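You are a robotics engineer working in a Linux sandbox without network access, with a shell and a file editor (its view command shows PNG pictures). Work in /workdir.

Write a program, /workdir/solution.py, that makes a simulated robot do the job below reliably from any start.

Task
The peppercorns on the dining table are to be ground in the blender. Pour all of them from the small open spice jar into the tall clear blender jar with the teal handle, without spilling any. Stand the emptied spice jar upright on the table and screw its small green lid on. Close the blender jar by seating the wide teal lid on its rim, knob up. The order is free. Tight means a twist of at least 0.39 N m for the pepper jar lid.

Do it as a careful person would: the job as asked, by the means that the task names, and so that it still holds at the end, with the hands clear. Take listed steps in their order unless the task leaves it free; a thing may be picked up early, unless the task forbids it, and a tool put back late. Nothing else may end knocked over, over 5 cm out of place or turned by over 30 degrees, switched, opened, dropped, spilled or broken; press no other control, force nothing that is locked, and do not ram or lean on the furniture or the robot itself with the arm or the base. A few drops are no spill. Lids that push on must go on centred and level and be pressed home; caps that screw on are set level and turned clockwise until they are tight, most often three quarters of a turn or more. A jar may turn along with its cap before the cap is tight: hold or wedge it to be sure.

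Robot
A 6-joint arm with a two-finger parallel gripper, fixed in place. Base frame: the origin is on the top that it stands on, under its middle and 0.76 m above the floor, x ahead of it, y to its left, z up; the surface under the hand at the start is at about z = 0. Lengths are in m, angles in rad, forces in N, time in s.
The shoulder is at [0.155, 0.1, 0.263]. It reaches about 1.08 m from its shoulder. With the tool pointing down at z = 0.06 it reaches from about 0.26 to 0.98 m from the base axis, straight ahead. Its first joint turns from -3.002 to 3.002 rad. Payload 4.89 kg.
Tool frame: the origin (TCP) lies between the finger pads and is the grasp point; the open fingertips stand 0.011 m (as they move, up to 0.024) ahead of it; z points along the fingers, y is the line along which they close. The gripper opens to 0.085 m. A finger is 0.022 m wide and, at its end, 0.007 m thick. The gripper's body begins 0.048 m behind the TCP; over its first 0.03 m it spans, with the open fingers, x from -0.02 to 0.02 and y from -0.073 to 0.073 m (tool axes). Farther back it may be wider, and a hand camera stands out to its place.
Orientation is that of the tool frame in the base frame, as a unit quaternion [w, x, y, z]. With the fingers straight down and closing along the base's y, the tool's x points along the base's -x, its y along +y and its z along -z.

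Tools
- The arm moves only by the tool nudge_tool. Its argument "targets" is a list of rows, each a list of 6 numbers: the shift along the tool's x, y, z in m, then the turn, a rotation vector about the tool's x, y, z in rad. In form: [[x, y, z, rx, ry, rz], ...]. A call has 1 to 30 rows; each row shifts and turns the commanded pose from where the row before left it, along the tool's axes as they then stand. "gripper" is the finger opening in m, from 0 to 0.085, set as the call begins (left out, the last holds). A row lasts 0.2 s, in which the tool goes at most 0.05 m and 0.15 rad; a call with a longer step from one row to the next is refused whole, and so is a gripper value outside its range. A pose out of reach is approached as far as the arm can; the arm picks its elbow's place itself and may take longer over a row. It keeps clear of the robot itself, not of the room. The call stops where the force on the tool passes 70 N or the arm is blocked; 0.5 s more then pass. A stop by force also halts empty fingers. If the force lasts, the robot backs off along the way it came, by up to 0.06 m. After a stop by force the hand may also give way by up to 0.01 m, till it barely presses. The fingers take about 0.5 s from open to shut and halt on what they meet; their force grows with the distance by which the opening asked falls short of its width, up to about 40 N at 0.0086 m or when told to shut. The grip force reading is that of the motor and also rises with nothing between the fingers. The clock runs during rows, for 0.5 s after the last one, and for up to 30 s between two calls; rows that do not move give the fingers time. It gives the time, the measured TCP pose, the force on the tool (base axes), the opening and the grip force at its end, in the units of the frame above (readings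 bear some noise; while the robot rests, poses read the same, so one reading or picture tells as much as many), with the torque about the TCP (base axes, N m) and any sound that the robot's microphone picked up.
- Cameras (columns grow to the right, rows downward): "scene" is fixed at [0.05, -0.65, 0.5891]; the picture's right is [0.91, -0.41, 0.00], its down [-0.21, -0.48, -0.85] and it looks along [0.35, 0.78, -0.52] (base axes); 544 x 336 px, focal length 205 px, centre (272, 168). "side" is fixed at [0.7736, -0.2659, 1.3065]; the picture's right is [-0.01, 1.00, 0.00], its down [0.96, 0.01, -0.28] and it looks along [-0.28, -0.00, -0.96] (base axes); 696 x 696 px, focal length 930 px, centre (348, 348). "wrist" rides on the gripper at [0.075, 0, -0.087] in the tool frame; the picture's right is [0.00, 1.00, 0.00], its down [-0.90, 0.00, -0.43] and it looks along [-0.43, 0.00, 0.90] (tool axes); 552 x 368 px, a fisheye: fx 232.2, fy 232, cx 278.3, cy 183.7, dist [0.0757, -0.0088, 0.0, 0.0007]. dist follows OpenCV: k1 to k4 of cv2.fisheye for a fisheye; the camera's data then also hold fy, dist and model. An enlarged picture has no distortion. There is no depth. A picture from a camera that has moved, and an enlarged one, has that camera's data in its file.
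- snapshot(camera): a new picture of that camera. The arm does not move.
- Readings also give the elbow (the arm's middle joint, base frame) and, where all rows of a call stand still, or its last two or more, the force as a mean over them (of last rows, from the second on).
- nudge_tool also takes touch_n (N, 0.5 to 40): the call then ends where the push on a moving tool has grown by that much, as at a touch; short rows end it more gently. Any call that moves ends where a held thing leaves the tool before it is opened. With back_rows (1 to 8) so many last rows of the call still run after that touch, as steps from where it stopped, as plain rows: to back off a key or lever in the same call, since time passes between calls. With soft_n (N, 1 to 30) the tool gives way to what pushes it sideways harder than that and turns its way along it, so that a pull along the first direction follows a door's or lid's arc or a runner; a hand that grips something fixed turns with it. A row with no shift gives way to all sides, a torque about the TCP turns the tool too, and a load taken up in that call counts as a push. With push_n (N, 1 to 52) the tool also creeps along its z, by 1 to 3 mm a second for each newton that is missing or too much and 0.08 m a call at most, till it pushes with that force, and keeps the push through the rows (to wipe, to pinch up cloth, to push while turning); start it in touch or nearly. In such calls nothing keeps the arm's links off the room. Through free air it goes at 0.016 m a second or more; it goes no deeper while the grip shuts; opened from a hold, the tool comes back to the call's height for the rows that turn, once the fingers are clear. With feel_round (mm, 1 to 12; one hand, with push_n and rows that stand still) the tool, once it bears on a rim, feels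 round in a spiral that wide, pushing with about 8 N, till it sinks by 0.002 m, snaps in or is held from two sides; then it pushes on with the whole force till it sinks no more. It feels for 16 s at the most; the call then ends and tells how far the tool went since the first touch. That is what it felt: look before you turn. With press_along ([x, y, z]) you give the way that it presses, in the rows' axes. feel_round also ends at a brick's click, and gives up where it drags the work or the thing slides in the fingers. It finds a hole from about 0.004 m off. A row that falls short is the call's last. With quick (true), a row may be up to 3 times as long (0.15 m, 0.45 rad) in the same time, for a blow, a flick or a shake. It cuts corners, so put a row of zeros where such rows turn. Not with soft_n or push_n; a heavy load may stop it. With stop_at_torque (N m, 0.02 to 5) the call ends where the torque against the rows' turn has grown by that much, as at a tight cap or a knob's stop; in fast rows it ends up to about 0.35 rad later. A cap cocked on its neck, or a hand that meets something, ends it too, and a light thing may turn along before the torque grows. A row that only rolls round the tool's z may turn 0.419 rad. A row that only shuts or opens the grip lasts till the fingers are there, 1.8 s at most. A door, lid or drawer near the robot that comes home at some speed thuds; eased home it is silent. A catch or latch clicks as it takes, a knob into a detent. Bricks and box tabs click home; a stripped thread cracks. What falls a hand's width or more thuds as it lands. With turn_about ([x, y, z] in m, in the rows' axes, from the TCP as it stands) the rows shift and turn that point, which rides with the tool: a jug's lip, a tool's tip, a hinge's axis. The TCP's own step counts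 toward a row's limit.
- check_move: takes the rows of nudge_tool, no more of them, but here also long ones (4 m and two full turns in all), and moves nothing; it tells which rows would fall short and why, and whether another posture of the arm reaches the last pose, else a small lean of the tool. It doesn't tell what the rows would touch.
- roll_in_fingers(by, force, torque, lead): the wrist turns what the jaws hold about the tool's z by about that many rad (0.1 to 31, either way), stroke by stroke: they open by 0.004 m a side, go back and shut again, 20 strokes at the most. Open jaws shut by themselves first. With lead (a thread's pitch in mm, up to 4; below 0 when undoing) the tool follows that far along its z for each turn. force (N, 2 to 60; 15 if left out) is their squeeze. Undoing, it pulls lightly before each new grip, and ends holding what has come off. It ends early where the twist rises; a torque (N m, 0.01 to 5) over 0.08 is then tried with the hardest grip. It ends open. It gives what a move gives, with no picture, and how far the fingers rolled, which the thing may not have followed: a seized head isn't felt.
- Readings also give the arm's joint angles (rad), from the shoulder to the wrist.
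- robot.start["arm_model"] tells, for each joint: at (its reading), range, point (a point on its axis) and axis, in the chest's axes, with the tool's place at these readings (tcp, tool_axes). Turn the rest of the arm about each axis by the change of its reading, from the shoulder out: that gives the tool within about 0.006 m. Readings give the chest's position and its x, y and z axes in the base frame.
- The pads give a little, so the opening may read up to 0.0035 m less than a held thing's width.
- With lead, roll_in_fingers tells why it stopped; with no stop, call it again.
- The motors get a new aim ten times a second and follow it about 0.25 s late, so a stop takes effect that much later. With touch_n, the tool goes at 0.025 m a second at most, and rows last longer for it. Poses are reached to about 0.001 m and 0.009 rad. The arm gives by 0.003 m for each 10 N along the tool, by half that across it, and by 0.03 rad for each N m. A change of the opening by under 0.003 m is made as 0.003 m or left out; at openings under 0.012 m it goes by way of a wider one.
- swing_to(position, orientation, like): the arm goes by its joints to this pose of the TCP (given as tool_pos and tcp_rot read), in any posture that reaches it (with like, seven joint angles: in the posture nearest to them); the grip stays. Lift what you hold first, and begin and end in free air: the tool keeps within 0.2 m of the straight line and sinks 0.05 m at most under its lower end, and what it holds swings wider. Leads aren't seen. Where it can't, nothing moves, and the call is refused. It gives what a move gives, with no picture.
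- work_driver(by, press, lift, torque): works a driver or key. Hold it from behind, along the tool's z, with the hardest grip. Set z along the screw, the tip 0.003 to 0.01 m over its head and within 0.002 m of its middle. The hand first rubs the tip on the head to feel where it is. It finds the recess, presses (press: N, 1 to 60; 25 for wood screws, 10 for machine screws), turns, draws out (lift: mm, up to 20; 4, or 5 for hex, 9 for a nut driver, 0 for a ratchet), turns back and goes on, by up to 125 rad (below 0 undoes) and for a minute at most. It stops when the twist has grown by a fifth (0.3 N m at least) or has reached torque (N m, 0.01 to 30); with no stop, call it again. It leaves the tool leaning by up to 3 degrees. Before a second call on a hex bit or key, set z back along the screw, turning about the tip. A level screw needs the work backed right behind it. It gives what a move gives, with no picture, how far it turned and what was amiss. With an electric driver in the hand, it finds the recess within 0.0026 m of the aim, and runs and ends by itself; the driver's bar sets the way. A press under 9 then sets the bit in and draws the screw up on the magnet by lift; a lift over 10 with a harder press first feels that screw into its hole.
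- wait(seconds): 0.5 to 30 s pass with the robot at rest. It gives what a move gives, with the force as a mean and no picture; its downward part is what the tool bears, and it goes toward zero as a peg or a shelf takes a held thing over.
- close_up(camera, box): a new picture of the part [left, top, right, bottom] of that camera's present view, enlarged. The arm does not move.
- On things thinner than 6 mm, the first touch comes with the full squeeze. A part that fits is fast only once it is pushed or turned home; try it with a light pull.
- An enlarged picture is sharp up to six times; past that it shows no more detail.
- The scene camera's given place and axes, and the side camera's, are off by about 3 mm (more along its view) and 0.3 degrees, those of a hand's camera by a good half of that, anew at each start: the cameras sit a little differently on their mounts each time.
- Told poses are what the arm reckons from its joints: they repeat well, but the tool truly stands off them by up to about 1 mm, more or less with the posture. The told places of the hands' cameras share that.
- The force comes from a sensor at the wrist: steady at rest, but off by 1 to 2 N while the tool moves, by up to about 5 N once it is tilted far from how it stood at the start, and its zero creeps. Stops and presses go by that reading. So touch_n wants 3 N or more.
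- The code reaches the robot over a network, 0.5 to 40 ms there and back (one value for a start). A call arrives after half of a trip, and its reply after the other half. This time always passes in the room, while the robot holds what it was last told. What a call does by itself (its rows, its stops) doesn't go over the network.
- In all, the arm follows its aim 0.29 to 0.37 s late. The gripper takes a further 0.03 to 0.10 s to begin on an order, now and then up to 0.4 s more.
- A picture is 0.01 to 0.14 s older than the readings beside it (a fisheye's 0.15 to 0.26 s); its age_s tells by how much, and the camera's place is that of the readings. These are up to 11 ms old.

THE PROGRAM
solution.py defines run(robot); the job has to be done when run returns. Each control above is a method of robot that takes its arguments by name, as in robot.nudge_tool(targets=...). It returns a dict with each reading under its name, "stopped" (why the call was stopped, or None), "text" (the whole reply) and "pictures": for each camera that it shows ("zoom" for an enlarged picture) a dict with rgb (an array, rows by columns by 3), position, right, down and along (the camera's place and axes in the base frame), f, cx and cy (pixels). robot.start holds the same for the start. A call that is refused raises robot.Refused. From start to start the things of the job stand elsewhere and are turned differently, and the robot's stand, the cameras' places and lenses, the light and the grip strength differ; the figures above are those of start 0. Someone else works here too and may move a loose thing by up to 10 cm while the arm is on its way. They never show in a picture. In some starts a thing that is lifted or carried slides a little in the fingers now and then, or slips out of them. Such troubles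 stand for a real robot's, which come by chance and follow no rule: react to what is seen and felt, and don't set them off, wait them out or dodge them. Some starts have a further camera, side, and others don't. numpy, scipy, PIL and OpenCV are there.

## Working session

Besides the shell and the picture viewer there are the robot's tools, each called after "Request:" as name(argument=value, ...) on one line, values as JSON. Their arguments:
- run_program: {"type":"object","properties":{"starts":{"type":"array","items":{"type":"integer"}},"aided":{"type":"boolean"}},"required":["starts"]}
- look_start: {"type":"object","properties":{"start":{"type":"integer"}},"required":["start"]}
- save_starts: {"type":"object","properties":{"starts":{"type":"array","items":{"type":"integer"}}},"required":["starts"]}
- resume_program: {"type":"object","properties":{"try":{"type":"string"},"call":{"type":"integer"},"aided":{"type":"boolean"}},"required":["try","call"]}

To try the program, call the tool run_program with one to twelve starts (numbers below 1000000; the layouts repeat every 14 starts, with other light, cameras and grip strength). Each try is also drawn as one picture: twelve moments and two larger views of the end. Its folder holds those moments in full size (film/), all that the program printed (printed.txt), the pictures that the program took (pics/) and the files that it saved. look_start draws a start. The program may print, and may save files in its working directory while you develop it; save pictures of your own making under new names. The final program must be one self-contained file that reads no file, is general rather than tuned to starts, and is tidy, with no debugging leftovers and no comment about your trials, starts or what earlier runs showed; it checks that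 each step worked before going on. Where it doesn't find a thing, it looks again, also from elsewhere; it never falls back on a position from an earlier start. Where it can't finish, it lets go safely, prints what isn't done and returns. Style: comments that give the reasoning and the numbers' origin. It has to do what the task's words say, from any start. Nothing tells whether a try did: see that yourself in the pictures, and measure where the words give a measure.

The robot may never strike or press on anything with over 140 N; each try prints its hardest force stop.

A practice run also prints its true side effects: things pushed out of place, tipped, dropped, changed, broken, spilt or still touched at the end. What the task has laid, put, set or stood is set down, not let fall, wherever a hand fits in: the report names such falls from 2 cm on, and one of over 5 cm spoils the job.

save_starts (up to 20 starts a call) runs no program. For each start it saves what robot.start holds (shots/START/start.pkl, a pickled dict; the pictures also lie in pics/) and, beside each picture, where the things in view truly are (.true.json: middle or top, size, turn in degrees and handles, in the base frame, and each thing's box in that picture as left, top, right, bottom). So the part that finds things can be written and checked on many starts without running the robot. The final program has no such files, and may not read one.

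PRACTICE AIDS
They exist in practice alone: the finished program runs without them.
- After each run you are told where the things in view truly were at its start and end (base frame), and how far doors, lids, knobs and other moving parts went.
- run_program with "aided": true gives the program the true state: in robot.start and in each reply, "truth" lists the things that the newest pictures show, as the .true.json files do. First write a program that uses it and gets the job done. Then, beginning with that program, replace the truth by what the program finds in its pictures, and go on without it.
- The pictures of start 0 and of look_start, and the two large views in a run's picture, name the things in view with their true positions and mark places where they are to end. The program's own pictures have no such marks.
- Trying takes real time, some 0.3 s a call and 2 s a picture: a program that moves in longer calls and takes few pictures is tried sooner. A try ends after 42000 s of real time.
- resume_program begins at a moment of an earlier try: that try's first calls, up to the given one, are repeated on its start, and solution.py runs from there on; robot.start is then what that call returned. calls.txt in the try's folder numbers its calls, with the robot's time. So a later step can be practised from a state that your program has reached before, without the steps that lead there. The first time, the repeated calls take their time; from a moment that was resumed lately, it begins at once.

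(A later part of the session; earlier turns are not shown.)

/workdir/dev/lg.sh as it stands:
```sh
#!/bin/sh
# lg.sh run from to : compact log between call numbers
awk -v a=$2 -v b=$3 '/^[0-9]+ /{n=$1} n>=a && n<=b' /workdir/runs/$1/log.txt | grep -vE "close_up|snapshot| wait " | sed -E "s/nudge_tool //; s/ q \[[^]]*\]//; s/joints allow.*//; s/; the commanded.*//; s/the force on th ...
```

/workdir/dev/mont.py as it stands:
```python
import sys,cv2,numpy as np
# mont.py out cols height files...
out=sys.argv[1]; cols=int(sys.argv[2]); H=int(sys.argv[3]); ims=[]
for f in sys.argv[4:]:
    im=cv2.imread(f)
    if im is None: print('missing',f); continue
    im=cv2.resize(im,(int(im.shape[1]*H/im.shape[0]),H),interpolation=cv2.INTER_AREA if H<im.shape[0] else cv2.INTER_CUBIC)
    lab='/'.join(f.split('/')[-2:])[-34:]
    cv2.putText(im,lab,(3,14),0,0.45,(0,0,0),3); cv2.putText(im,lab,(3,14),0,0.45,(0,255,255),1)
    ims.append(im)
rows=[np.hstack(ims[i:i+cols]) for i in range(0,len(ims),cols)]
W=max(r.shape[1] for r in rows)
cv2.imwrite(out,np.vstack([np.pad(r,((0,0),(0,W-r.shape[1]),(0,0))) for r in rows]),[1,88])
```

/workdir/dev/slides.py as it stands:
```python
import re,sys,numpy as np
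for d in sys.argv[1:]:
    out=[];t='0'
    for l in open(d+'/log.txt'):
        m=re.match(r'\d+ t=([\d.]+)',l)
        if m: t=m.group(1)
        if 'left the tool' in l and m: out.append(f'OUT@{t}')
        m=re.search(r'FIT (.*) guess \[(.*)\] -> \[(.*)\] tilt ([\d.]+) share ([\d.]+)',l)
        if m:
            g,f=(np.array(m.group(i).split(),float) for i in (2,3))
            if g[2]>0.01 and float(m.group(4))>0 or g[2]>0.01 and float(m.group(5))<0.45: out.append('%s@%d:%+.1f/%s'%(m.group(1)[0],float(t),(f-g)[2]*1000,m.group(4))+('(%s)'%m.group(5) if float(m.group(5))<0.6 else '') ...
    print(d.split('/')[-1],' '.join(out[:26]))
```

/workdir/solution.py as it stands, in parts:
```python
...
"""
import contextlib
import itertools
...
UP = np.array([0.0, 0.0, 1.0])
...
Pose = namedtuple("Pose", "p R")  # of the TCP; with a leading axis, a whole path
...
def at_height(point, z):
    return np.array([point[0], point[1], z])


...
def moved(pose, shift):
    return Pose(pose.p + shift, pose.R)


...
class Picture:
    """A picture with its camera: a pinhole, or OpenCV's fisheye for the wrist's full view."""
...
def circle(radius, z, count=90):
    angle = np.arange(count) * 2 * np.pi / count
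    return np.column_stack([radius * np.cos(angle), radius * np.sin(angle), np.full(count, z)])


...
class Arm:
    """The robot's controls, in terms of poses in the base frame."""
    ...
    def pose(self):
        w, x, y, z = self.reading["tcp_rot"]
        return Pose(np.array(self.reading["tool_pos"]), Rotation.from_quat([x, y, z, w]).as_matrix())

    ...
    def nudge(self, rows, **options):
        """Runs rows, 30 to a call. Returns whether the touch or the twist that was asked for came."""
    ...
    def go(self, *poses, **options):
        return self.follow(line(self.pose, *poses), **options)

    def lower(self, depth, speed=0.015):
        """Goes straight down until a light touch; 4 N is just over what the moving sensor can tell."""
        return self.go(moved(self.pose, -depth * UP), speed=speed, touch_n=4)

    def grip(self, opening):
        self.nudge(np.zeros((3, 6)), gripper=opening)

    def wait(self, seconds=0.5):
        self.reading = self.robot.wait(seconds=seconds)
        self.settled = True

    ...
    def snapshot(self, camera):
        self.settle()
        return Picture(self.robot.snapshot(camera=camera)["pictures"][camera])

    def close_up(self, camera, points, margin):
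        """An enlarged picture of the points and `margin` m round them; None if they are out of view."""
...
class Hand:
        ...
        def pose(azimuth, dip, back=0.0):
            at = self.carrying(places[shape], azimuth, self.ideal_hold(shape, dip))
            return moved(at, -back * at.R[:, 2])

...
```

```bash
cd /workdir && cat > dev/x1.py <<'EOF'

def st(robot, tag=''):
    tr = {t['name']: t for t in robot.snapshot(camera='scene')['truth']}
    c, j = tr.get('pepper jar lid'), tr.get('pepper jar')
    print('   ', tag, 'CAP', c and (c['centre'], c['yaw'], c['tilt']), 'JAR', j and (j['centre'], j['yaw'], j['tilt']), 'rel', c and j and round((c['yaw'] - j['yaw']) % 360, 1))
    return np.array(j['centre'])
def show(arm, tag):
    print(tag, 'p', np.round(arm.pose.p, 4), 'F', arm.force, 'T', arm.torque, 'w', arm.opening, 'g', arm.reading['grasp_force'], 'q6', arm.reading['joint angles'][-1])
def run(robot):
    arm = Arm.__new__(Arm); arm.robot = robot; arm.reading = robot.wait(seconds=0.5); arm.settled = True
    R0 = arm.pose.R
    for opening in (0.024, 0.0, 0.014, 0.03):
        j = st(robot, 'before')
        arm.go(Pose(at_height(j, 0.135), R0), speed=0.08, gripper=opening); arm.grip(opening)
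        arm.lower(0.02); show(arm, 'touch %.3f' % opening)
        for push in (30, 52, 52):
            arm.nudge(np.zeros((6, 6)), push_n=push); show(arm, ' press')
            shift = arm.force * [1, 1, 0] * 0.0002
            arm.nudge([[*(shift @ arm.pose.R), 0, 0, 0], [0] * 6], push_n=push); show(arm, ' shift')
        for i in range(5):
            arm.nudge([[0, 0, 0, 0, 0, 0.05]] * 3, push_n=52); show(arm, ' turn')
        st(robot, 'after')
        with contextlib.suppress(Trouble): arm.go(moved(arm.pose, 0.03 * UP), speed=0.08)
        arm.go(Pose(at_height(j, 0.15), R0))
EOF
cat src/*.py dev/x1.py > solution.py; sed -i 's/^import contextlib/import contextlib, numpy; numpy.set_printoptions(precision=3,suppress=True)/' solution.py
```

```text
(no output)
```

Request:
resume_program(try="009_start24", call=68, aided=true)

```text
start 24: the program crashed; ended at 126 s after 19 calls; force stops 0; side effects: pepper jar/cap is still touched; picture: runs/010_start24/film.png
truly, at the start (base frame, m): pepper jar middle [0.395, -0.37, 0.049], turned 76.0 degrees; blender jar middle [0.308, -0.077, 0.095], turned -69.0 degrees; dining table top [0.304, -0.332, 0.0], turned 135.0 degrees; blender lid middle [0.146, -0.298, 0.022], turned 148.0 degrees; blender jar rim top [0.299, -0.053, 0.19], turned -69.0 degrees
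truly, at the end (base frame, m): pepper jar middle [0.407, -0.372, 0.049], turned -3.0 degrees; blender jar middle [0.308, -0.077, 0.095], turned -69.0 degrees; dining table top [0.304, -0.332, 0.0], turned 135.0 degrees; blender lid middle [0.146, -0.298, 0.022], turned 148.0 degrees; blender jar rim top [0.299, -0.053, 0.19], turned -69.0 degrees; pepper jar lid middle [0.407, -0.372, 0.094], turned -97.0 degrees; slice of bread middle [0.554, -0.241, 0.022]; slice of bread middle [0.554, -0.241, 0.01]; melamine plate middle [0.554, -0.243, 0.012], turned 135.0 degrees; mug middle [0.691, -0.425, 0.043], turned 175.0 degrees
    before CAP ([0.401, -0.371, 0.094], -61.0, 0) JAR ([0.401, -0.371, 0.049], 21.0, 0) rel 278.0
touch 0.024 p [ 0.401 -0.371  0.126] F [0.6 0.  1.4] T [0.02 0.09 0.  ] w 0.024 g 0.1 q6 -0.314
 press p [ 0.401 -0.372  0.124] F [-3.5  3.  26.9] T [ 0.2   0.11 -0.18] w 0.0255 g 7.7 q6 -0.312
 shift p [ 0.401 -0.372  0.125] F [-1.5  1.2 29.5] T [ 0.08  0.11 -0.02] w 0.0225 g 3.8 q6 -0.314
 press p [ 0.4   -0.372  0.103] F [ 0.6 -2.5  9.1] T [0.05 0.04 0.01] w 0.0752 g 3.9 q6 -0.314
 shift p [ 0.401 -0.373  0.093] F [ 1.1  0.4 11.9] T [0.08 0.07 0.  ] w 0.088 g 0.0 q6 -0.318
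 press p [ 0.402 -0.374  0.076] F [ 1.2  0.  28.7] T [-0.07 -0.08  0.04] w 0.088 g 0.0 q6 -0.319
 shift p [ 0.402 -0.374  0.076] F [-2.2  5.9 51. ] T [ 0.11 -0.08  0.04] w 0.088 g 0.0 q6 -0.319
 turn p [ 0.402 -0.374  0.076] F [-2.   4.9 52.6] T [-0.08  0.06  0.32] w 0.088 g 0.0 q6 -0.18
 turn p [ 0.403 -0.374  0.075] F [-1.4  3.6 53. ] T [-0.08  0.08  0.41] w 0.088 g 0.0 q6 -0.031
 turn p [ 0.403 -0.376  0.075] F [ 0.3  0.3 51.7] T [-0.04  0.1   0.45] w 0.088 g 0.0 q6 0.119
 turn p [ 0.403 -0.376  0.075] F [-0.8 -1.1 51.4] T [-0.01  0.07  0.52] w 0.088 g 0.0 q6 0.269
 turn p [ 0.403 -0.376  0.075] F [ 0.2 -1.4 53.8] T [0.07 0.35 0.45] w 0.088 g 0.0 q6 0.419
    after CAP ([0.404, -0.375, 0.094], -103.0, 0) JAR ([0.404, -0.375, 0.049], -8.0, 0) rel 265.0
Traceback (most recent call last):
  File "solution.py", line 1069, in run
    arm.go(Pose(at_height(j, 0.15), R0))
    ~~~~~~^^^^^^^^^^^^^^^^^^^^^^^^^^^^^^
  File "solution.py", line 403, in go
    return self.follow(line(self.pose, *poses), **options)
           ~~~~~~~~~~~^^^^^^^^^^^^^^^^^^^^^^^^^^^^^^^^^^^^
  File "solution.py", line 397, in follow
    touched = self.nudge(rows, **options)
  File "solution.py", line 385, in nudge
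    raise Trouble(f"the arm stopped: {stopped}")
<run_path>.Trouble: the arm stopped: stopped in row 4: the held thing left the tool; the commanded pose is now the measured one
```

```bash
cd /workdir && ls runs/010_start24 runs/010_start24/film runs/010_start24/pics | head -60; for r in 003_start0 003_start12 004_start2 005_start2 006_start2; do echo == $r; grep -iE "push_n|CAP" runs/$r/printed.txt | cut -c1-230 | head -42; done
```

```text
runs/010_start24:
calls.txt
film
film.png
pics
printed.txt
solution.py

runs/010_start24/film:
00_0s.png
01_12s.png
02_28s.png
03_38s.png
04_51s.png
05_61s.png
06_69s.png
07_86s.png
08_99s.png
09_108s.png
10_122s.png
11_126s.png

runs/010_start24/pics:
084_zoom.json
084_zoom.png
086_scene.json
086_scene.png
104_scene.json
104_scene.png
== 003_start0
== 003_start12
== 004_start2
== 005_start2
>> nudge_tool {'push_n': 20}
>> nudge_tool {'push_n': 40, 'stop_at_torque': 0.6}
>> nudge_tool {'push_n': 40, 'stop_at_torque': 0.6}
>> nudge_tool {'push_n': 40, 'stop_at_torque': 0.6}
>> nudge_tool {'push_n': 40, 'stop_at_torque': 0.6}
>> nudge_tool {'push_n': 40, 'stop_at_torque': 0.6}
>> nudge_tool {'push_n': 40, 'stop_at_torque': 0.6}
>> nudge_tool {'push_n': 40, 'stop_at_torque': 0.6}
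>> nudge_tool {'push_n': 40, 'stop_at_torque': 0.6}
>> nudge_tool {'push_n': 40, 'stop_at_torque': 0.6}
>> nudge_tool {'push_n': 40, 'stop_at_torque': 0.6}
>> nudge_tool {'push_n': 40, 'stop_at_torque': 0.6}
>> nudge_tool {'push_n': 40, 'stop_at_torque': 0.6}
>> nudge_tool {'push_n': 40, 'stop_at_torque': 0.6}
>> nudge_tool {'push_n': 40, 'stop_at_torque': 0.6}
>> nudge_tool {'push_n': 8}
>> nudge_tool {'push_n': 20}
>> nudge_tool {'push_n': 40}
== 006_start2
>> nudge_tool {'push_n': 8}
>> nudge_tool {'push_n': 20}
>> nudge_tool {'push_n': 35}
   CAP ([0.429, -0.343, 0.145], -110.0, 0, [0.137, 0.153]) JAR [0.431, -0.342, 0.049] 171.0 0 rel 79.0
   CAP ([0.433, -0.342, 0.106], -111.0, 0, [0.098, 0.113]) JAR [0.431, -0.342, 0.049] 171.0 0 rel 78.0
>> nudge_tool {'push_n': 8, 'feel_round': 5}
   CAP ([0.435, -0.334, 0.105], -110.0, 1, [0.097, 0.114]) JAR [0.432, -0.335, 0.049] 174.0 1 rel 76.0
   CAP ([0.436, -0.333, 0.109], -110.0, 1, [0.101, 0.118]) JAR [0.433, -0.335, 0.049] 174.0 0 rel 76.0
   CAP ([0.436, -0.333, 0.109], -110.0, 1, [0.101, 0.118]) JAR [0.433, -0.335, 0.049] 174.0 0 rel 76.0
   CAP ([0.432, -0.334, 0.097], -110.0, 1, [0.089, 0.105]) JAR [0.432, -0.334, 0.049] 174.0 1 rel 76.0
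>> nudge_tool {'push_n': 8, 'feel_round': 5}
   CAP ([0.429, -0.338, 0.097], -111.0, 1, [0.089, 0.105]) JAR [0.429, -0.338, 0.049] 175.0 1 rel 74.0
   CAP ([0.427, -0.337, 0.11], -111.0, 0, [0.102, 0.118]) JAR [0.427, -0.337, 0.062] 175.0 0 rel 74.0
   CAP ([0.427, -0.337, 0.11], -111.0, 0, [0.102, 0.118]) JAR [0.427, -0.337, 0.062] 175.0 0 rel 74.0
   CAP ([0.425, -0.335, 0.097], -111.0, 1, [0.089, 0.105]) JAR [0.425, -0.336, 0.049] 175.0 1 rel 74.0
>> nudge_tool {'push_n': 8, 'feel_round': 5}
   CAP ([0.424, -0.331, 0.097], -111.0, 1, [0.089, 0.105]) JAR [0.423, -0.331, 0.049] 178.0 1 rel 71.0
   CAP ([0.423, -0.33, 0.112], -111.0, 1, [0.104, 0.12]) JAR [0.423, -0.33, 0.064] 178.0 1 rel 71.0
   CAP ([0.423, -0.33, 0.112], -111.0, 1, [0.104, 0.12]) JAR [0.423, -0.33, 0.064] 178.0 1 rel 71.0
   CAP ([0.424, -0.33, 0.097], -111.0, 0, [0.089, 0.105]) JAR [0.424, -0.33, 0.049] 177.0 0 rel 72.0
>> nudge_tool {'push_n': 8, 'feel_round': 5}
   CAP ([0.419, -0.333, 0.097], -111.0, 1, [0.089, 0.105]) JAR [0.419, -0.333, 0.049] 178.0 1 rel 71.0
>> nudge_tool {'push_n': 15, 'stop_at_torque': 0.15}
   CAP ([0.419, -0.33, 0.094], -8.0, 0, [0.087, 0.102]) JAR [0.419, -0.33, 0.049] 158.0 0 rel 194.0
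   CAP ([0.419, -0.33, 0.094], -8.0, 0, [0.087, 0.102]) JAR [0.419, -0.33, 0.049] 158.0 0 rel 194.0
>> nudge_tool {'push_n': 30}
>> nudge_tool {'push_n': 30, 'stop_at_torque': 0.3}
   CAP ([0.422, -0.331, 0.094], -24.0, 0, [0.087, 0.102]) JAR [0.422, -0.331, 0.049] 150.0 0 rel 186.0
>> nudge_tool {'push_n': 50}
>> nudge_tool {'push_n': 50, 'stop_at_torque': 0.4}
   CAP ([0.423, -0.332, 0.094], -30.0, 0, [0.087, 0.102]) JAR [0.423, -0.332, 0.049] 148.0 0 rel 182.0
>> nudge_tool {'push_n': 52}
>> nudge_tool {'push_n': 52, 'stop_at_torque': 0.5}
   CAP ([0.428, -0.335, 0.094], -46.0, 0, [0.087, 0.102]) JAR [0.428, -0.335, 0.049] 132.0 0 rel 182.0
>> nudge_tool {'push_n': 52}
>> nudge_tool {'push_n': 52, 'stop_at_torque': 0.6}
   CAP ([0.429, -0.34, 0.094], -63.0, 0, [0.087, 0.102]) JAR [0.429, -0.34, 0.049] 116.0 0 rel 181.0
>> nudge_tool {'push_n': 52}
>> nudge_tool {'push_n': 52, 'stop_at_torque': 0.7}
   CAP ([0.427, -0.342, 0.094], -80.0, 0, [0.087, 0.102]) JAR [0.427, -0.342, 0.049] 102.0 0 rel 178.0
   CAP ([0.425, -0.336, 0.094], -81.0, 0, [0.087, 0.102]) JAR [0.425, -0.336, 0.049] 101.0 0 rel 178.0
```

View /workdir/runs/010_start24/film.png

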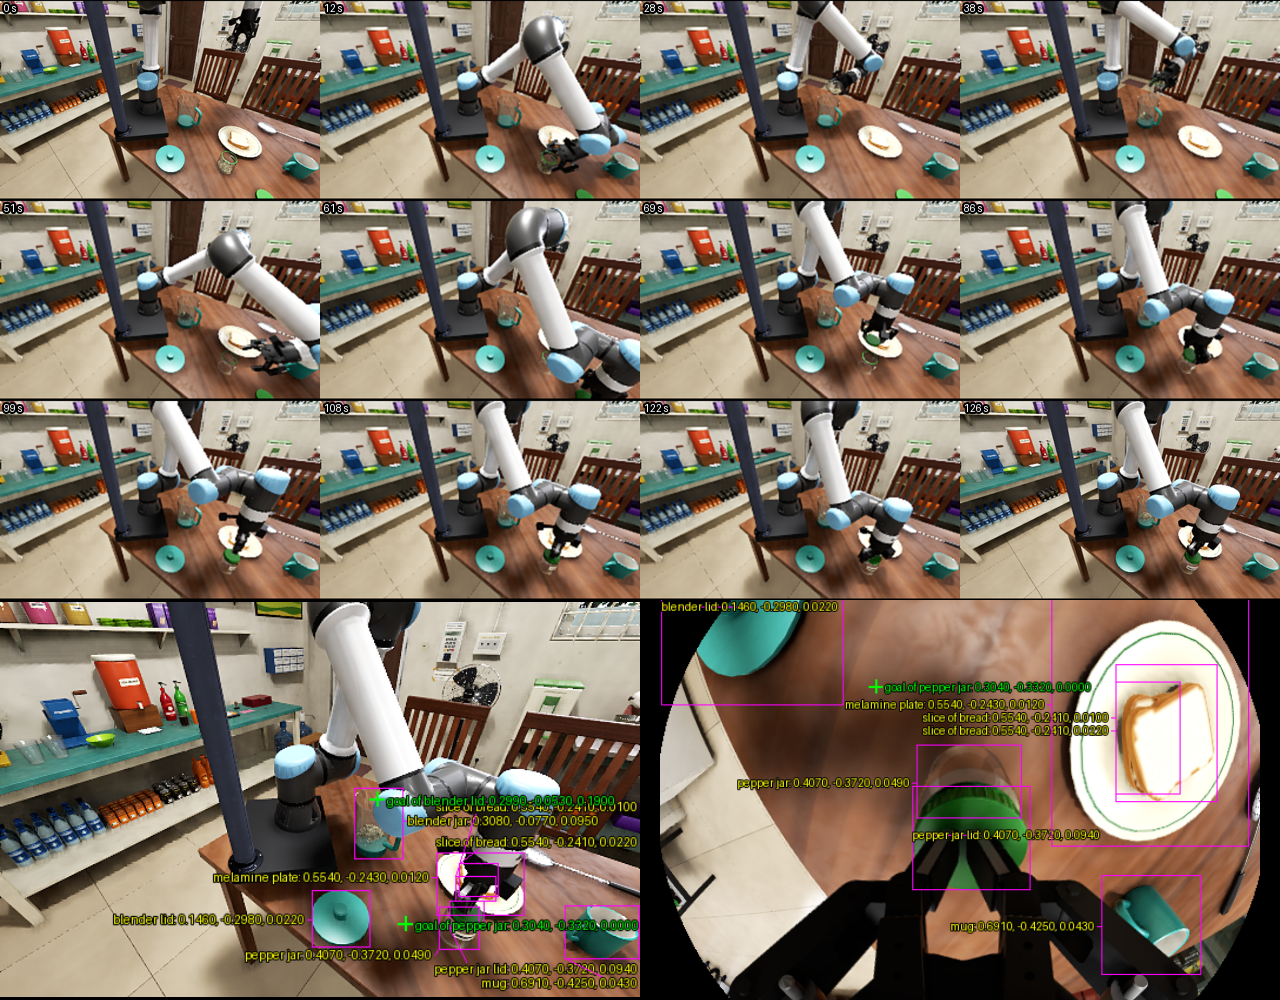

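```bash
cd /workdir && cat > dev/xh.py <<'EOF'

np.set_printoptions(precision=4, suppress=True, linewidth=200)
def st(robot, tag=''):
    tr = {t['name']: t for t in robot.snapshot(camera='scene')['truth']}
    c, j = tr.get('pepper jar lid'), tr.get('pepper jar')
    print('   ', tag, 'CAP', c and (c['centre'], c['yaw'], c['tilt']), 'JAR', j and (j['centre'], j['yaw'], j['tilt']), 'rel', c and j and round((c['yaw'] - j['yaw']) % 360, 1))
    return np.array(j['centre'])
def show(arm, tag):
    print(tag, 'p', np.round(arm.pose.p, 4), 'F', arm.force, 'T', arm.torque, 'w', arm.opening, 'g', arm.reading['grasp_force'], 'q6', arm.reading['joint angles'][-1])
def bare(robot):
    arm = Arm.__new__(Arm); arm.robot = robot; arm.reading = robot.wait(seconds=0.5); arm.settled = True
    arm.cameras = {n: Picture(robot.snapshot(camera=n)['pictures'][n]) for n in ('scene', 'wrist')}; arm.first_pose = arm.pose
    return arm
def shot(arm, name, p, m=0.08, cam='scene'):
    cv2.imwrite(name + '.jpg', arm.close_up(cam, p + circle(0.01, 0), m).rgb[:, :, ::-1].astype(np.uint8))
EOF
cat > dev/x1.py <<'EOF'
def run(robot):
    arm = bare(robot)
    R0 = arm.pose.R
    for opening in (0.085, 0.0):
        j = st(robot, 'before')
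        arm.go(Pose(at_height(j, 0.135), R0), speed=0.08, gripper=opening); arm.grip(opening)
        arm.lower(0.09, 0.025); show(arm, 'touch %.3f' % opening)
        for push in (30, 52):
            arm.nudge(np.zeros((6, 6)), push_n=push); show(arm, ' press')
        shot(arm, 'press%d' % (opening * 1000), arm.pose.p + 0.03 * UP); shot(arm, 'pressw%d' % (opening * 1000), arm.pose.p, 0.05, 'wrist')
        for i in range(5):
            arm.nudge([[0, 0, 0, 0, 0, 0.05]] * 3, push_n=52); show(arm, ' turn')
        st(robot, 'after')
        for i in range(3):
            with contextlib.suppress(Trouble): arm.go(Pose(at_height(arm.pose.p, 0.15), arm.pose.R), speed=0.08)
        arm.go(Pose(at_height(j, 0.15), R0))
EOF
cat src/*.py dev/xh.py dev/x1.py > solution.py
```

```text
(no output)
```

Request:
resume_program(try="009_start24", call=68, aided=true)

```text
start 24: the program ran to its end; ended at 146 s after 41 calls; force stops 0; side effects: none; picture: runs/011_start24/film.png
truly, at the start (base frame, m): pepper jar middle [0.395, -0.37, 0.049], turned 76.0 degrees; blender jar middle [0.308, -0.077, 0.095], turned -69.0 degrees; dining table top [0.304, -0.332, 0.0], turned 135.0 degrees; blender lid middle [0.146, -0.298, 0.022], turned 148.0 degrees; blender jar rim top [0.299, -0.053, 0.19], turned -69.0 degrees
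truly, at the end (base frame, m): pepper jar middle [0.405, -0.375, 0.049], turned -16.0 degrees; blender jar middle [0.308, -0.077, 0.095], turned -69.0 degrees; dining table top [0.304, -0.332, 0.0], turned 135.0 degrees; blender lid middle [0.146, -0.298, 0.022], turned 148.0 degrees; blender jar rim top [0.299, -0.053, 0.19], turned -69.0 degrees; pepper jar lid middle [0.405, -0.375, 0.094], turned -110.0 degrees; slice of bread middle [0.554, -0.241, 0.022]; slice of bread middle [0.554, -0.241, 0.01]; melamine plate middle [0.554, -0.243, 0.012], turned 135.0 degrees; mug middle [0.691, -0.425, 0.043], turned 175.0 degrees
    before CAP ([0.401, -0.371, 0.094], -61.0, 0) JAR ([0.401, -0.371, 0.049], 21.0, 0) rel 278.0
touch 0.085 p [ 0.401  -0.3714  0.0549] F [ 0.4 -0.2  0.3] T [0.04 0.03 0.  ] w 0.0855 g 0.4 q6 -0.314
 press p [ 0.4017 -0.3729  0.0537] F [-3.1  5.3 31.1] T [ 0.07 -0.33  0.05] w 0.0872 g 1.9 q6 -0.318
 press p [ 0.4021 -0.3731  0.0535] F [-3.3  7.6 51. ] T [ 0.22 -0.45  0.06] w 0.0875 g 1.9 q6 -0.321
 turn p [ 0.4024 -0.3734  0.0534] F [-2.7  7.8 51.7] T [ 0.06 -0.31  0.28] w 0.0875 g 2.4 q6 -0.18
 turn p [ 0.4033 -0.3739  0.0533] F [ 0.4  6.3 50.3] T [ 0.14 -0.37  0.39] w 0.0875 g 2.2 q6 -0.035
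 turn p [ 0.4034 -0.375   0.0532] F [ 2.3  3.5 52. ] T [ 0.24 -0.23  0.47] w 0.088 g 2.3 q6 0.115
 turn p [ 0.4033 -0.3751  0.0531] F [-1.2  2.  52.3] T [ 0.14 -0.23  0.42] w 0.088 g 2.2 q6 0.264
 turn p [ 0.4033 -0.3753  0.0531] F [ 2.2  0.5 52.3] T [ 0.24 -0.13  0.51] w 0.088 g 3.1 q6 0.417
    after CAP ([0.404, -0.374, 0.094], -103.0, 0) JAR ([0.404, -0.374, 0.049], -9.0, 0) rel 266.0
    before CAP ([0.403, -0.373, 0.094], -103.0, 0) JAR ([0.403, -0.373, 0.049], -9.0, 0) rel 266.0
touch 0.000 p [ 0.4028 -0.3726  0.1254] F [0.1 0.1 1.5] T [0.03 0.03 0.  ] w 0.0 g 14.8 q6 -0.318
 press p [ 0.4031 -0.3731  0.1249] F [-3.4  6.7 28.9] T [ 0.18  0.18 -0.01] w 0.0 g 14.7 q6 -0.318
 press p [ 0.4031 -0.3731  0.1246] F [-4.   9.  50.7] T [0.32 0.26 0.  ] w 0.0 g 13.8 q6 -0.318
 turn p [ 0.4036 -0.3744  0.1247] F [-4.2  6.5 50.9] T [0.21 0.2  0.15] w 0.0 g 14.1 q6 -0.169
 turn p [ 0.4039 -0.375   0.1246] F [-4.5  6.5 52.6] T [0.34 0.19 0.28] w 0.0 g 14.1 q6 -0.021
 turn p [ 0.4039 -0.3754  0.1249] F [-5.7  3.6 51.9] T [0.17 0.16 0.27] w 0.0 g 14.0 q6 0.126
 turn p [ 0.4037 -0.3757  0.1249] F [-4.9  3.9 51.8] T [0.22 0.23 0.28] w 0.0 g 14.0 q6 0.276
 turn p [ 0.404  -0.3761  0.1248] F [-5.3  3.8 51.6] T [0.2  0.1  0.28] w 0.0 g 13.9 q6 0.426
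    after CAP ([0.405, -0.375, 0.094], -110.0, 0) JAR ([0.405, -0.375, 0.049], -16.0, 0) rel 266.0
```

```bash
cd /workdir && python dev/mont.py tmp/a.jpg 4 300 runs/011_start24/press85.jpg runs/011_start24/pressw85.jpg runs/011_start24/press0.jpg runs/011_start24/pressw0.jpg
```

```text
(no output)
```

View /workdir/tmp/a.jpg

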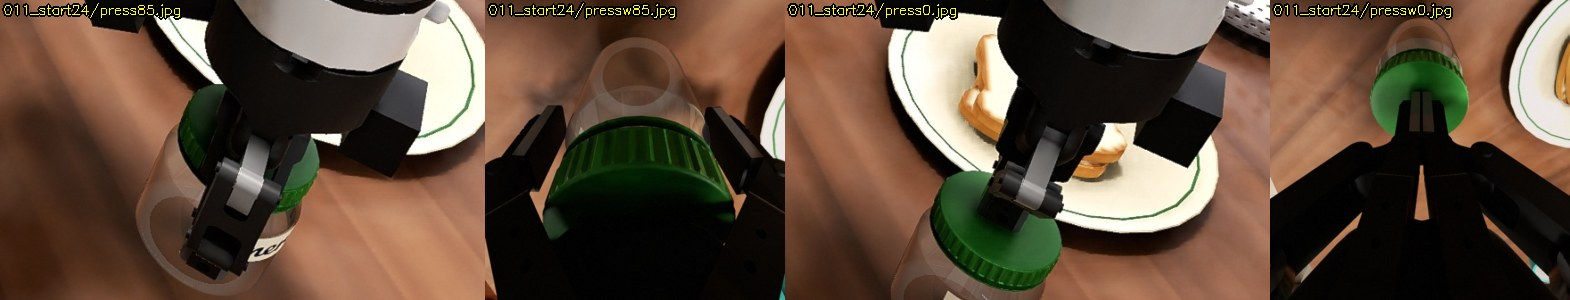

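```bash
cd /workdir && python dev/slides.py runs/008* runs/009*; dev/lg.sh 009_start14 40 95 | cut -c1-170
```

```text
008_start2 s@14:-2.4/0.4 s@20:+0.5/0.3 s@43:+0.8/1.4 g@64:-3.5/0.8 g@69:-0.6/0.3 t@118:-5.0/0.1 t@122:+0.7/0.2
009_start14 s@13:-2.5/1.1 s@18:-0.1/0.1 s@41:+0.2/0.4 g@62:-2.7/1.2 OUT@64.2 g@84:-4.5/4.9 OUT@85.8 g@106:-5.1/4.9 g@111:+2.5/4.0 g@125:+0.4/3.4 g@139:+0.1/0.2 g@153:-0.2/0.3 g@169:+0.2/6.0 g@195:-4.2/4.2 g@200:+2.9/3.0 g@213:-0.6/0.6 g@227:+0.4/1.3 g@241:+1.2/0.5 g@257:-0.3/3.3 g@283:-4.5/4.5 g@288:+2.4/3.5 g@301:+0.0/0.7 g@316:+0.7/1.1 g@329:+0.2/0.6 g@348:+0.0/0.4(0.00) g@351:+0.0/0.3(0.00)
009_start15 s@13:+1.0/0.6 s@18:+0.5/0.7 s@42:-0.1/0.3 g@66:+0.9/2.0 g@69:+0.2/0.1 t@119:+1.7/0.3 t@129:-5.7/0.1 OUT@137.9 t@158:+0.9/0.4 t@161:-0.1/0.3 t@171:-8.9/0.5 t@190:+0.2/0.7 t@217:+0.5/0.4 t@220:+0.2/0.3
009_start17 s@14:-1.8/0.7 s@18:-0.2/0.9 s@42:-0.3/0.6 g@67:-2.0/2.3 g@76:+0.2/1.2 t@126:-2.7/0.2 t@129:+0.1/0.1 t@132:+0.1/0.2 t@134:-0.2/0.2 t@136:-0.2/0.4 t@185:-3.2/0.2 t@188:+0.0/0.3 t@191:-0.1/0.4 t@193:+0.0/0.1 t@195:-0.1/0.1 t@201:+0.8/0.2 t@226:-3.0/0.3 t@229:+0.0/0.1 t@232:+0.1/0.3 t@234:+0.0/0.3 t@237:-0.1/0.2 t@242:+0.4/0.5 t@268:-2.9/0.2 t@271:-0.1/0.2 t@274:+0.1/0.1 t@276:+0.0/0.4
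009_start18 s@15:-1.2/0.4 s@20:-1.2/2.0 s@44:+4.0/4.1 g@66:-1.0/2.6 g@70:+0.6/0.7 t@138:-0.9/0.2 t@141:+0.2/0.3 t@144:-0.4/0.3 t@146:+0.3/0.3 t@149:+0.2/0.2 t@154:+0.1/0.6 OUT@178.6 t@198:-0.2/0.1 t@201:+0.0/0.5 t@204:+0.0/0.2 t@206:-0.1/0.2 t@209:+0.2/0.4 t@214:+0.2/0.6 t@240:-1.1/0.3 t@243:+0.2/0.6 t@245:+0.1/0.2 t@248:-0.1/0.1 t@250:-0.1/0.1
009_start24 s@14:-2.6/0.4 s@20:+0.0/0.2 s@44:+0.2/0.2 g@65:+0.0/0.8 g@70:-0.7/0.6 t@128:+0.0/65.8(0.00) t@135:+0.0/66.0(0.00) t@138:+0.0/66.9(0.00) t@142:+0.0/69.8(0.00) t@146:-11.2/68.9(0.17)
009_start26 s@13:-0.5/0.9 s@28:-0.9/2.0 s@51:-0.5/0.3 g@73:-2.8/0.9 g@78:-0.4/0.5
40 t=53.2 {'gripper': 0.079, 'n': 3} p [0.4631, -0.3995, 0.1697] F [-0.1, 0.0, 0.2] T [-0.01, -0.01, 0.01] w 0.0792 
41 t=54.6 {'n': 4} p [0.4846, -0.5122, 0.1] F [-0.4, 0.0, -0.1] T [-0.01, -0.05, -0.01] w 0.0792 
NOTE chose take the green lid ((2.6179), 1.5707) gap 0.027 feasible 23 of 24
 FIT green lid guess [ 0.4847 -0.5116 0. ] -> [ 0.4814 -0.5126 -0.0009] tilt 0.0 share 1.00
44 t=57.3 {'n': 5} p [0.4813, -0.5129, 0.0216] F [0.0, -0.1, 0.2] T [0.02, 0.01, 0.0] w 0.0792 
 FIT green lid guess [ 0.4814 -0.5126 0. ] -> [ 0.4812 -0.5124 -0.0007] tilt 0.0 share 1.00
47 t=59.7 {'gripper': 0.0, 'n': 3} p [0.4811, -0.5126, 0.0217] F [-0.1, -0.1, 0.4] T [0.01, -0.01, 0.01] w 0.0624 
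48 t=61.6 {'n': 6} p [0.4814, -0.5128, 0.1336] F [0.0, -0.4, -0.1] T [0.06, 0.01, -0.01] w 0.0624 
 FIT green lid guess [ 0.4814 -0.5128 0.1126] -> [ 0.4809 -0.5147 0.1099] tilt 1.2 share 0.93
51 t=64.2 {'n': 14} p [0.4683, -0.455, 0.17] F [-0.2, -0.3, -0.4] T [0.06, -0.03, 0.01] w 0.0 stopped in row 5: the held thing left the tool
NOTE TROUBLE the arm stopped: stopped in row 5: the held thing left the tool
52 t=66.0 {'gripper': 0.085, 'n': 3} p [0.4682, -0.4552, 0.1696] F [-0.2, -0.3, -0.4] T [0.04, -0.03, 0.0] w 0.0853 
53 t=67.2 {'n': 3} p [0.4676, -0.4548, 0.2202] F [-0.1, 0.0, -0.4] T [0.0, 0.0, 0.0] w 0.0853 
54 t=69.6 {'n': 9} p [0.3802, -0.2198, 0.4801] F [0.1, -0.4, -0.7] T [0.05, 0.02, 0.0] w 0.0853 
 FIT teal lid guess [ 0.0908 -0.2881 0. ] -> [ 0.0904 -0.2931 -0.0038] tilt 0.0 share 0.79
 FIT green lid guess [ 0.392 -0.593 0. ] -> [ 0.3963 -0.6066 -0.0175] tilt 0.0 share 0.68
 FIT spice jar guess [ 0.3987 -0.3623 0. ] -> [ 0.399 -0.3624 -0.0002] tilt 0.0 share 1.00
 FIT blender jar guess [ 0.3044 -0.0279 0. ] -> [ 0.3036 -0.0317 -0.0027] tilt 0.0 share 0.58
63 t=72.5 {'gripper': 0.079, 'n': 3} p [0.3814, -0.2195, 0.48] F [0.3, 0.1, -0.8] T [-0.01, 0.04, 0.0] w 0.0792 
64 t=75.9 {'n': 13} p [0.3959, -0.6062, 0.1001] F [-0.4, -0.1, -0.1] T [0.01, -0.05, 0.0] w 0.0792 
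NOTE chose take the green lid ((2.0943), 1.5707) gap 0.014 feasible 23 of 24
 FIT green lid guess [ 0.3963 -0.6066 0. ] -> [ 0.392 -0.594 -0.0007] tilt 0.0 share 1.00
67 t=78.8 {'n': 6} p [0.3921, -0.5941, 0.0208] F [0.0, -0.5, 0.4] T [0.08, 0.01, 0.01] w 0.0788 
 FIT green lid guess [ 0.392 -0.594 0. ] -> [ 0.3917 -0.5937 -0.0005] tilt 0.0 share 0.99
70 t=81.3 {'gripper': 0.0, 'n': 3} p [0.3921, -0.5945, 0.021] F [0.1, 0.1, 0.5] T [0.0, 0.04, 0.0] w 0.0612 
71 t=83.1 {'n': 6} p [0.3918, -0.594, 0.1331] F [-0.3, 0.0, -0.3] T [-0.02, -0.04, -0.01] w 0.0612 
 FIT green lid guess [ 0.3918 -0.594 0.1121] -> [ 0.3922 -0.5962 0.1076] tilt 4.9 share 0.87
74 t=85.8 {'n': 15} p [0.4038, -0.5071, 0.1344] F [0.0, -0.4, -0.5] T [0.07, -0.02, 0.01] w 0.0 stopped in row 5: the held thing left the tool
NOTE TROUBLE the arm stopped: stopped in row 5: the held thing left the tool
75 t=87.6 {'gripper': 0.085, 'n': 3} p [0.4038, -0.5075, 0.1345] F [-0.1, 0.0, 0.1] T [0.01, -0.02, 0.01] w 0.0853 
76 t=88.8 {'n': 3} p [0.405, -0.5061, 0.1847] F [-0.3, 0.0, -0.2] T [-0.01, -0.03, -0.01] w 0.0853 
77 t=91.5 {'n': 10} p [0.3802, -0.2201, 0.4805] F [0.0, -0.4, -0.2] T [0.06, 0.0, 0.0] w 0.0853 
 FIT teal lid guess [ 0.0904 -0.2931 0. ] -> [ 0.0904 -0.293 -0.0038] tilt 0.0 share 0.79
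 FIT green lid guess [ 0.395 -0.545 0. ] -> [ 0.3985 -0.5569 -0.0161] tilt 0.0 share 0.77
 FIT spice jar guess [ 0.399 -0.3624 0. ] -> [ 0.3992 -0.3622 0. ] tilt 0.0 share 1.00
 FIT blender jar guess [ 0.3036 -0.0317 0. ] -> [ 0.3037 -0.0314 -0.0024] tilt 0.0 share 0.57
86 t=94.5 {'gripper': 0.079, 'n': 3} p [0.3803, -0.2203, 0.4803] F [0.1, -0.4, -0.1] T [0.06, 0.01, 0.0] w 0.0792 
87 t=97.5 {'n': 12} p [0.3971, -0.5569, 0.0998] F [0.4, 0.0, 0.6] T [-0.01, 0.06, 0.01] w 0.0792 
NOTE chose take the green lid ((2.0943), 1.5707) gap 0.016 feasible 23 of 24
 FIT green lid guess [ 0.3985 -0.5569 0. ] -> [ 0.3963 -0.5476 -0.0069] tilt 0.0 share 0.80
90 t=100.4 {'n': 6} p [0.3966, -0.5474, 0.0208] F [0.6, 0.1, 0.2] T [-0.02, 0.09, 0.01] w 0.0792 
 FIT green lid guess [ 0.3963 -0.5476 0. ] -> [ 0.3961 -0.5478 -0.0037] tilt 0.0 share 0.74
93 t=103.5 {'gripper': 0.0, 'n': 3} p [0.3967, -0.5478, 0.0215] F [-0.1, -0.5, -0.2] T [0.07, -0.02, 0.01] w 0.062 
94 t=105.3 {'n': 6} p [0.396, -0.547, 0.1336] F [0.3, -0.1, -0.3] T [0.02, 0.04, 0.0] w 0.062 
```

```bash
cd /workdir && dev/lg.sh 009_start15 74 140 | cut -c1-170; echo; dev/lg.sh 009_start18 74 110 | cut -c1-170
```

```text
74 t=108.5 {'gripper': 0.079, 'n': 1} p [0.4093, -0.4366, 0.1845] F [-0.6, -0.3, 0.2] T [0.02, -0.09, -0.01] w 0.0792 
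75 t=109.9 {'gripper': 0.06, 'n': 3} p [0.4093, -0.4366, 0.1845] F [-0.3, -0.2, 0.0] T [0.01, -0.03, -0.01] w 0.0605 
76 t=111.4 {'n': 4} p [0.2801, -0.3548, 0.1276] F [-0.3, -0.8, 0.0] T [0.1, -0.05, 0.0] w 0.0605 
NOTE chose take the teal lid ((2.3561), (1.5707)) gap 0.049 feasible 61 of 72
 FIT teal lid guess [ 0.2803 -0.3545 0. ] -> [ 0.2803 -0.3568 0.002 ] tilt 0.0 share 0.99
79 t=114.2 {'n': 5} p [0.2801, -0.3562, 0.0477] F [-0.6, 0.0, -0.4] T [-0.02, -0.1, 0.01] w 0.0605 
 FIT teal lid guess [ 0.2803 -0.3568 0. ] -> [ 0.2798 -0.3568 0.0021] tilt 0.0 share 0.87
82 t=116.9 {'gripper': 0.0, 'n': 3} p [0.2801, -0.3566, 0.0481] F [-1.1, 0.8, -0.8] T [-0.13, -0.16, -0.01] w 0.0352 
83 t=118.7 {'n': 6} p [0.2798, -0.3564, 0.16] F [-0.5, 0.6, -1.2] T [-0.11, -0.08, -0.03] w 0.0352 
 FIT teal lid guess [ 0.2796 -0.3564 0.112 ] -> [ 0.2804 -0.3562 0.1137] tilt 0.3 share 0.74
86 t=121.8 {'n': 6} p [0.2897, -0.2214, 0.2713] F [-1.0, -0.2, -1.0] T [0.03, -0.16, -0.02] w 0.0352 
NOTE chose put on the teal lid ((2.6179), -1) gap 0.035 feasible 34 of 48
 FIT blender jar guess [ 0.3904 -0.0474 0. ] -> [ 0.3842 -0.0458 0.0025] tilt 0.0 share 0.45
 FIT blender jar guess [ 0.3904 -0.0474 0. ] -> [ 0.3904 -0.0476 -0.0017] tilt 0.0 share 0.54
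 FIT blender jar guess [ 0.3904 -0.0474 0. ] -> [ 0.3727 -0.0502 -0.0223] tilt 0.0 share 0.61
91 t=124.0 {'n': 1} p [0.2729, -0.2242, 0.2717] F [-1.0, 0.3, -1.6] T [-0.03, -0.14, -0.01] w 0.0352 
NOTE chose put on the teal lid ((2.6179), -1) gap 0.035 feasible 31 of 48
 FIT blender jar guess [ 0.3727 -0.0502 0. ] -> [ 0.3855 -0.0457 0.001 ] tilt 0.0 share 0.51
 FIT blender jar guess [ 0.3727 -0.0502 0. ] -> [ 0.3903 -0.0473 -0.002 ] tilt 0.0 share 0.67
95 t=126.2 {'n': 1} p [0.2893, -0.2219, 0.2715] F [-1.2, 0.2, -0.5] T [-0.06, -0.19, 0.01] w 0.0347 
NOTE chose put on the teal lid ((2.6179), -1) gap 0.035 feasible 34 of 48
 FIT blender jar guess [ 0.3903 -0.0473 0. ] -> [ 0.3845 -0.0455 0.0023] tilt 0.0 share 0.45
 FIT blender jar guess [ 0.3903 -0.0473 0. ] -> [ 0.3904 -0.0477 -0.0015] tilt 0.0 share 0.54
 FIT blender jar guess [ 0.3903 -0.0473 0. ] -> [ 0.3727 -0.0502 -0.0223] tilt 0.0 share 0.61
100 t=128.4 {'n': 1} p [0.272, -0.2242, 0.2708] F [-1.0, 0.6, -1.6] T [-0.09, -0.13, -0.01] w 0.0347 
NOTE chose put on the teal lid ((2.6179), -1) gap 0.035 feasible 31 of 48
 FIT blender jar guess [ 0.3727 -0.0502 0. ] -> [ 0.3855 -0.0458 0.0012] tilt 0.0 share 0.57
 FIT teal lid guess [ 0.2726 -0.2232 0.2247] -> [ 0.2728 -0.2239 0.219 ] tilt 0.1 share 0.80
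 FIT blender jar guess [ 0.3855 -0.0458 0. ] -> [ 0.3855 -0.046 0.0014] tilt 0.0 share 0.55
105 t=131.9 {'n': 8} p [0.3856, -0.0461, 0.2781] F [-0.9, 0.0, -1.4] T [-0.01, -0.14, 0.01] w 0.0339 
106 t=132.9 {'n': 2} p [0.3853, -0.0476, 0.2497] F [-1.1, 0.4, -1.4] T [-0.07, -0.16, 0.01] w 0.0339 
107 t=134.4 {'touch_n': 4, 'n': 11} p [0.3857, -0.0478, 0.2432] F [-1.1, 0.4, -0.5] T [-0.05, -0.21, 0.02] w 0.0339 stopped in row 5: TOUCH
NOTE lid True [ 0.7174 -1.3008 -0.0356] [-1.1 0.4 -0.5] [-0.05 -0.21 0.02]
108 t=135.6 {'n': 3} p [0.3847, -0.0474, 0.2835] F [-0.9, 0.3, -1.2] T [-0.05, -0.14, -0.01] w 0.0339 
109 t=137.9 {'n': 7} p [0.3341, 0.1474, 0.276] F [0.0, 0.0, -0.6] T [-0.01, -0.03, -0.01] w 0.0 stopped in row 7: the held thing left the tool
NOTE TROUBLE the arm stopped: stopped in row 7: the held thing left the tool
110 t=139.7 {'gripper': 0.085, 'n': 3} p [0.3341, 0.1473, 0.2759] F [-0.4, 0.0, -1.1] T [-0.01, -0.07, -0.01] w 0.0851 
111 t=140.9 {'n': 3} p [0.3339, 0.147, 0.3267] F [-0.7, 0.2, -0.4] T [-0.04, -0.11, -0.02] w 0.0851 
112 t=143.7 {'n': 10} p [0.3795, -0.2199, 0.4801] F [-0.7, 0.4, -0.7] T [-0.08, -0.09, -0.01] w 0.0851 
 FIT teal lid guess [0.323 0.187 0. ] -> [ 0.3318 0.1925 -0.0066] tilt 0.0 share 0.90
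 FIT closed spice jar guess [ 0.4056 -0.4328 0. ] -> [ 0.4105 -0.434 0.0028] tilt 0.0 share 1.00
 FIT blender jar guess [ 0.3855 -0.0458 0. ] -> [ 0.3883 -0.0433 -0.0121] tilt 0.0 share 0.41
 FIT blender jar guess [ 0.3855 -0.0458 0. ] -> [ 0.3904 -0.0477 -0.0015] tilt 0.0 share 0.70
121 t=146.8 {'gripper': 0.06, 'n': 3} p [0.3796, -0.2195, 0.48] F [-0.5, 0.4, -0.4] T [-0.09, -0.06, 0.0] w 0.0605 
122 t=150.2 {'n': 13} p [0.3311, 0.1936, 0.1293] F [-0.8, -0.1, 0.1] T [0.0, -0.14, -0.01] w 0.0605 
NOTE chose take the teal lid ((3.4033), (1.5707)) gap 0.049 feasible 56 of 72
 FIT teal lid guess [0.3318 0.1925 0. ] -> [0.3239 0.1886 0.002 ] tilt 0.0 share 1.00
125 t=153.2 {'n': 6} p [0.3251, 0.1888, 0.0479] F [-0.9, 0.7, -0.6] T [-0.11, -0.14, 0.0] w 0.0605 
 FIT teal lid guess [0.3239 0.1886 0. ] -> [0.3239 0.1879 0.0022] tilt 0.0 share 0.84
128 t=155.7 {'gripper': 0.0, 'n': 3} p [0.3249, 0.1887, 0.0482] F [-1.6, 0.5, -0.5] T [-0.11, -0.23, -0.01] w 0.0352 
129 t=157.5 {'n': 6} p [0.3243, 0.1887, 0.1611] F [-1.1, 0.6, -2.0] T [-0.09, -0.15, -0.02] w 0.0352 
 FIT teal lid guess [0.3244 0.1887 0.1131] -> [0.3229 0.1891 0.114 ] tilt 0.4 share 0.86
132 t=160.6 {'n': 5} p [0.3914, 0.151, 0.2719] F [-1.2, 0.1, -1.3] T [-0.03, -0.16, -0.01] w 0.0352 
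NOTE chose put on the teal lid ((3.1415), 1) gap 0.035 feasible 34 of 48
 FIT blender jar guess [ 0.3904 -0.0477 0. ] -> [ 0.3837 -0.0473 -0.0006] tilt 0.0 share 0.70
 FIT teal lid guess [0.3899 0.1521 0.2249] -> [0.3903 0.152 0.2248] tilt 0.3 share 0.82
 FIT blender jar guess [ 0.3837 -0.0473 0. ] -> [ 0.3837 -0.0474 -0.0007] tilt 0.0 share 0.70
137 t=164.1 {'n': 7} p [0.384, -0.049, 0.2705] F [-0.4, 1.2, -0.9] T [-0.19, -0.04, -0.01] w 0.0347 
138 t=165.1 {'n': 2} p [0.3848, -0.0476, 0.2421] F [-0.3, 0.5, -0.7] T [-0.09, -0.05, 0.0] w 0.0347 
139 t=166.5 {'touch_n': 4, 'n': 11} p [0.3853, -0.0481, 0.2363] F [-0.8, 0.3, -0.7] T [-0.06, -0.15, 0.0] w 0.0347 stopped in row 5: TOUCH
NOTE lid True [ 0.8821 -0.1032 0.2169] [-0.8 0.3 -0.7] [-0.06 -0.15 0. ]
140 t=167.7 {'n': 3} p [0.3852, -0.0478, 0.2754] F [-1.0, 0.4, -1.7] T [-0.07, -0.14, -0.03] w 0.0347 

74 t=108.3 {'gripper': 0.079, 'n': 1} p [0.4311, -0.3724, 0.1842] F [0.8, 0.1, -0.6] T [0.01, 0.12, -0.01] w 0.0789 
75 t=109.8 {'gripper': 0.06, 'n': 3} p [0.4311, -0.3724, 0.1842] F [0.9, 0.2, -0.8] T [-0.01, 0.14, 0.0] w 0.06 
76 t=111.8 {'n': 6} p [0.2279, -0.2269, 0.1267] F [0.7, -0.3, -0.1] T [0.07, 0.09, 0.01] w 0.06 
NOTE chose take the teal lid ((2.0943), (1.5707)) gap 0.029 feasible 47 of 72
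 FIT teal lid guess [ 0.227 -0.2273 0. ] -> [ 0.2212 -0.2294 -0.0002] tilt 0.0 share 1.00
79 t=114.7 {'n': 5} p [0.221, -0.2298, 0.049] F [0.6, 0.4, 0.1] T [-0.04, 0.09, -0.02] w 0.06 
 FIT teal lid guess [ 0.2212 -0.2294 0. ] -> [ 0.2212 -0.2294 0. ] tilt 0.0 share 0.00
82 t=117.5 {'n': 5} p [0.2214, -0.229, 0.1287] F [0.5, -0.1, -0.2] T [0.04, 0.08, -0.02] w 0.06 
NOTE TROUBLE the teal lid is no longer between the fingers
83 t=119.0 {'gripper': 0.085, 'n': 3} p [0.2215, -0.229, 0.1287] F [0.2, 0.1, -0.4] T [0.01, 0.05, 0.0] w 0.0849 
84 t=120.3 {'n': 3} p [0.2211, -0.2292, 0.1785] F [0.4, -0.2, -0.1] T [0.06, 0.06, -0.02] w 0.0849 
85 t=122.7 {'n': 8} p [0.3815, -0.2193, 0.4797] F [0.5, 0.0, 0.2] T [0.02, 0.08, -0.02] w 0.0849 
 FIT teal lid guess [ 0.2212 -0.2294 0. ] -> [ 0.2212 -0.2294 0. ] tilt 0.0 share 0.00
 FIT teal lid guess [ 0.2212 -0.2294 0. ] -> [ 0.2212 -0.2294 0. ] tilt 0.0 share 0.00
 FIT teal lid guess [ 0.2212 -0.2294 0. ] -> [ 0.2212 -0.2294 0. ] tilt 0.0 share 0.00
 FIT teal lid guess [ 0.218 -0.173 0. ] -> [ 0.2185 -0.1727 0.0001] tilt 0.0 share 1.00
 FIT closed spice jar guess [ 0.427 -0.3702 0. ] -> [ 0.433 -0.3733 -0.0008] tilt 0.0 share 1.00
 FIT blender jar guess [0.448 0.0134 0. ] -> [0.4408 0.0107 0.0006] tilt 0.0 share 0.57
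96 t=126.2 {'gripper': 0.06, 'n': 3} p [0.3815, -0.2196, 0.4796] F [0.3, -0.1, 0.0] T [0.04, 0.05, -0.02] w 0.06 
97 t=128.8 {'n': 9} p [0.2373, -0.1938, 0.1236] F [0.5, -0.3, 0.5] T [0.06, 0.06, 0.02] w 0.06 
NOTE chose take the teal lid ((2.3561), (1.2566)) gap 0.028 feasible 13 of 72
 FIT teal lid guess [ 0.2185 -0.1727 0. ] -> [ 0.2175 -0.1733 -0.0007] tilt 0.0 share 0.97
100 t=131.9 {'n': 6} p [0.2199, -0.1764, 0.0475] F [1.1, -0.1, 0.8] T [0.03, 0.12, 0.03] w 0.06 
 FIT teal lid guess [ 0.2175 -0.1733 0. ] -> [ 0.2173 -0.1736 -0.0003] tilt 0.0 share 0.88
103 t=134.7 {'gripper': 0.0, 'n': 3} p [0.2201, -0.1764, 0.0475] F [0.9, -0.7, 0.4] T [0.08, 0.1, 0.0] w 0.0352 
104 t=137.3 {'n': 9} p [0.2707, -0.176, 0.1594] F [0.6, 0.0, 0.3] T [0.0, 0.07, -0.01] w 0.0352 
 FIT teal lid guess [ 0.268 -0.1731 0.112 ] -> [ 0.2684 -0.1723 0.1111] tilt 0.2 share 0.80
107 t=140.3 {'n': 5} p [0.3437, -0.1647, 0.273] F [0.7, -0.4, -0.2] T [0.08, 0.07, -0.01] w 0.0352 
NOTE chose put on the teal lid ((2.6179), -1) gap 0.035 feasible 37 of 48
 FIT blender jar guess [0.4408 0.0107 0. ] -> [ 0.4414 0.0122 -0.0007] tilt 0.0 share 0.32
 FIT blender jar guess [0.4408 0.0107 0. ] -> [ 0.45 0.0165 -0.0097] tilt 0.0 share 0.58
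```

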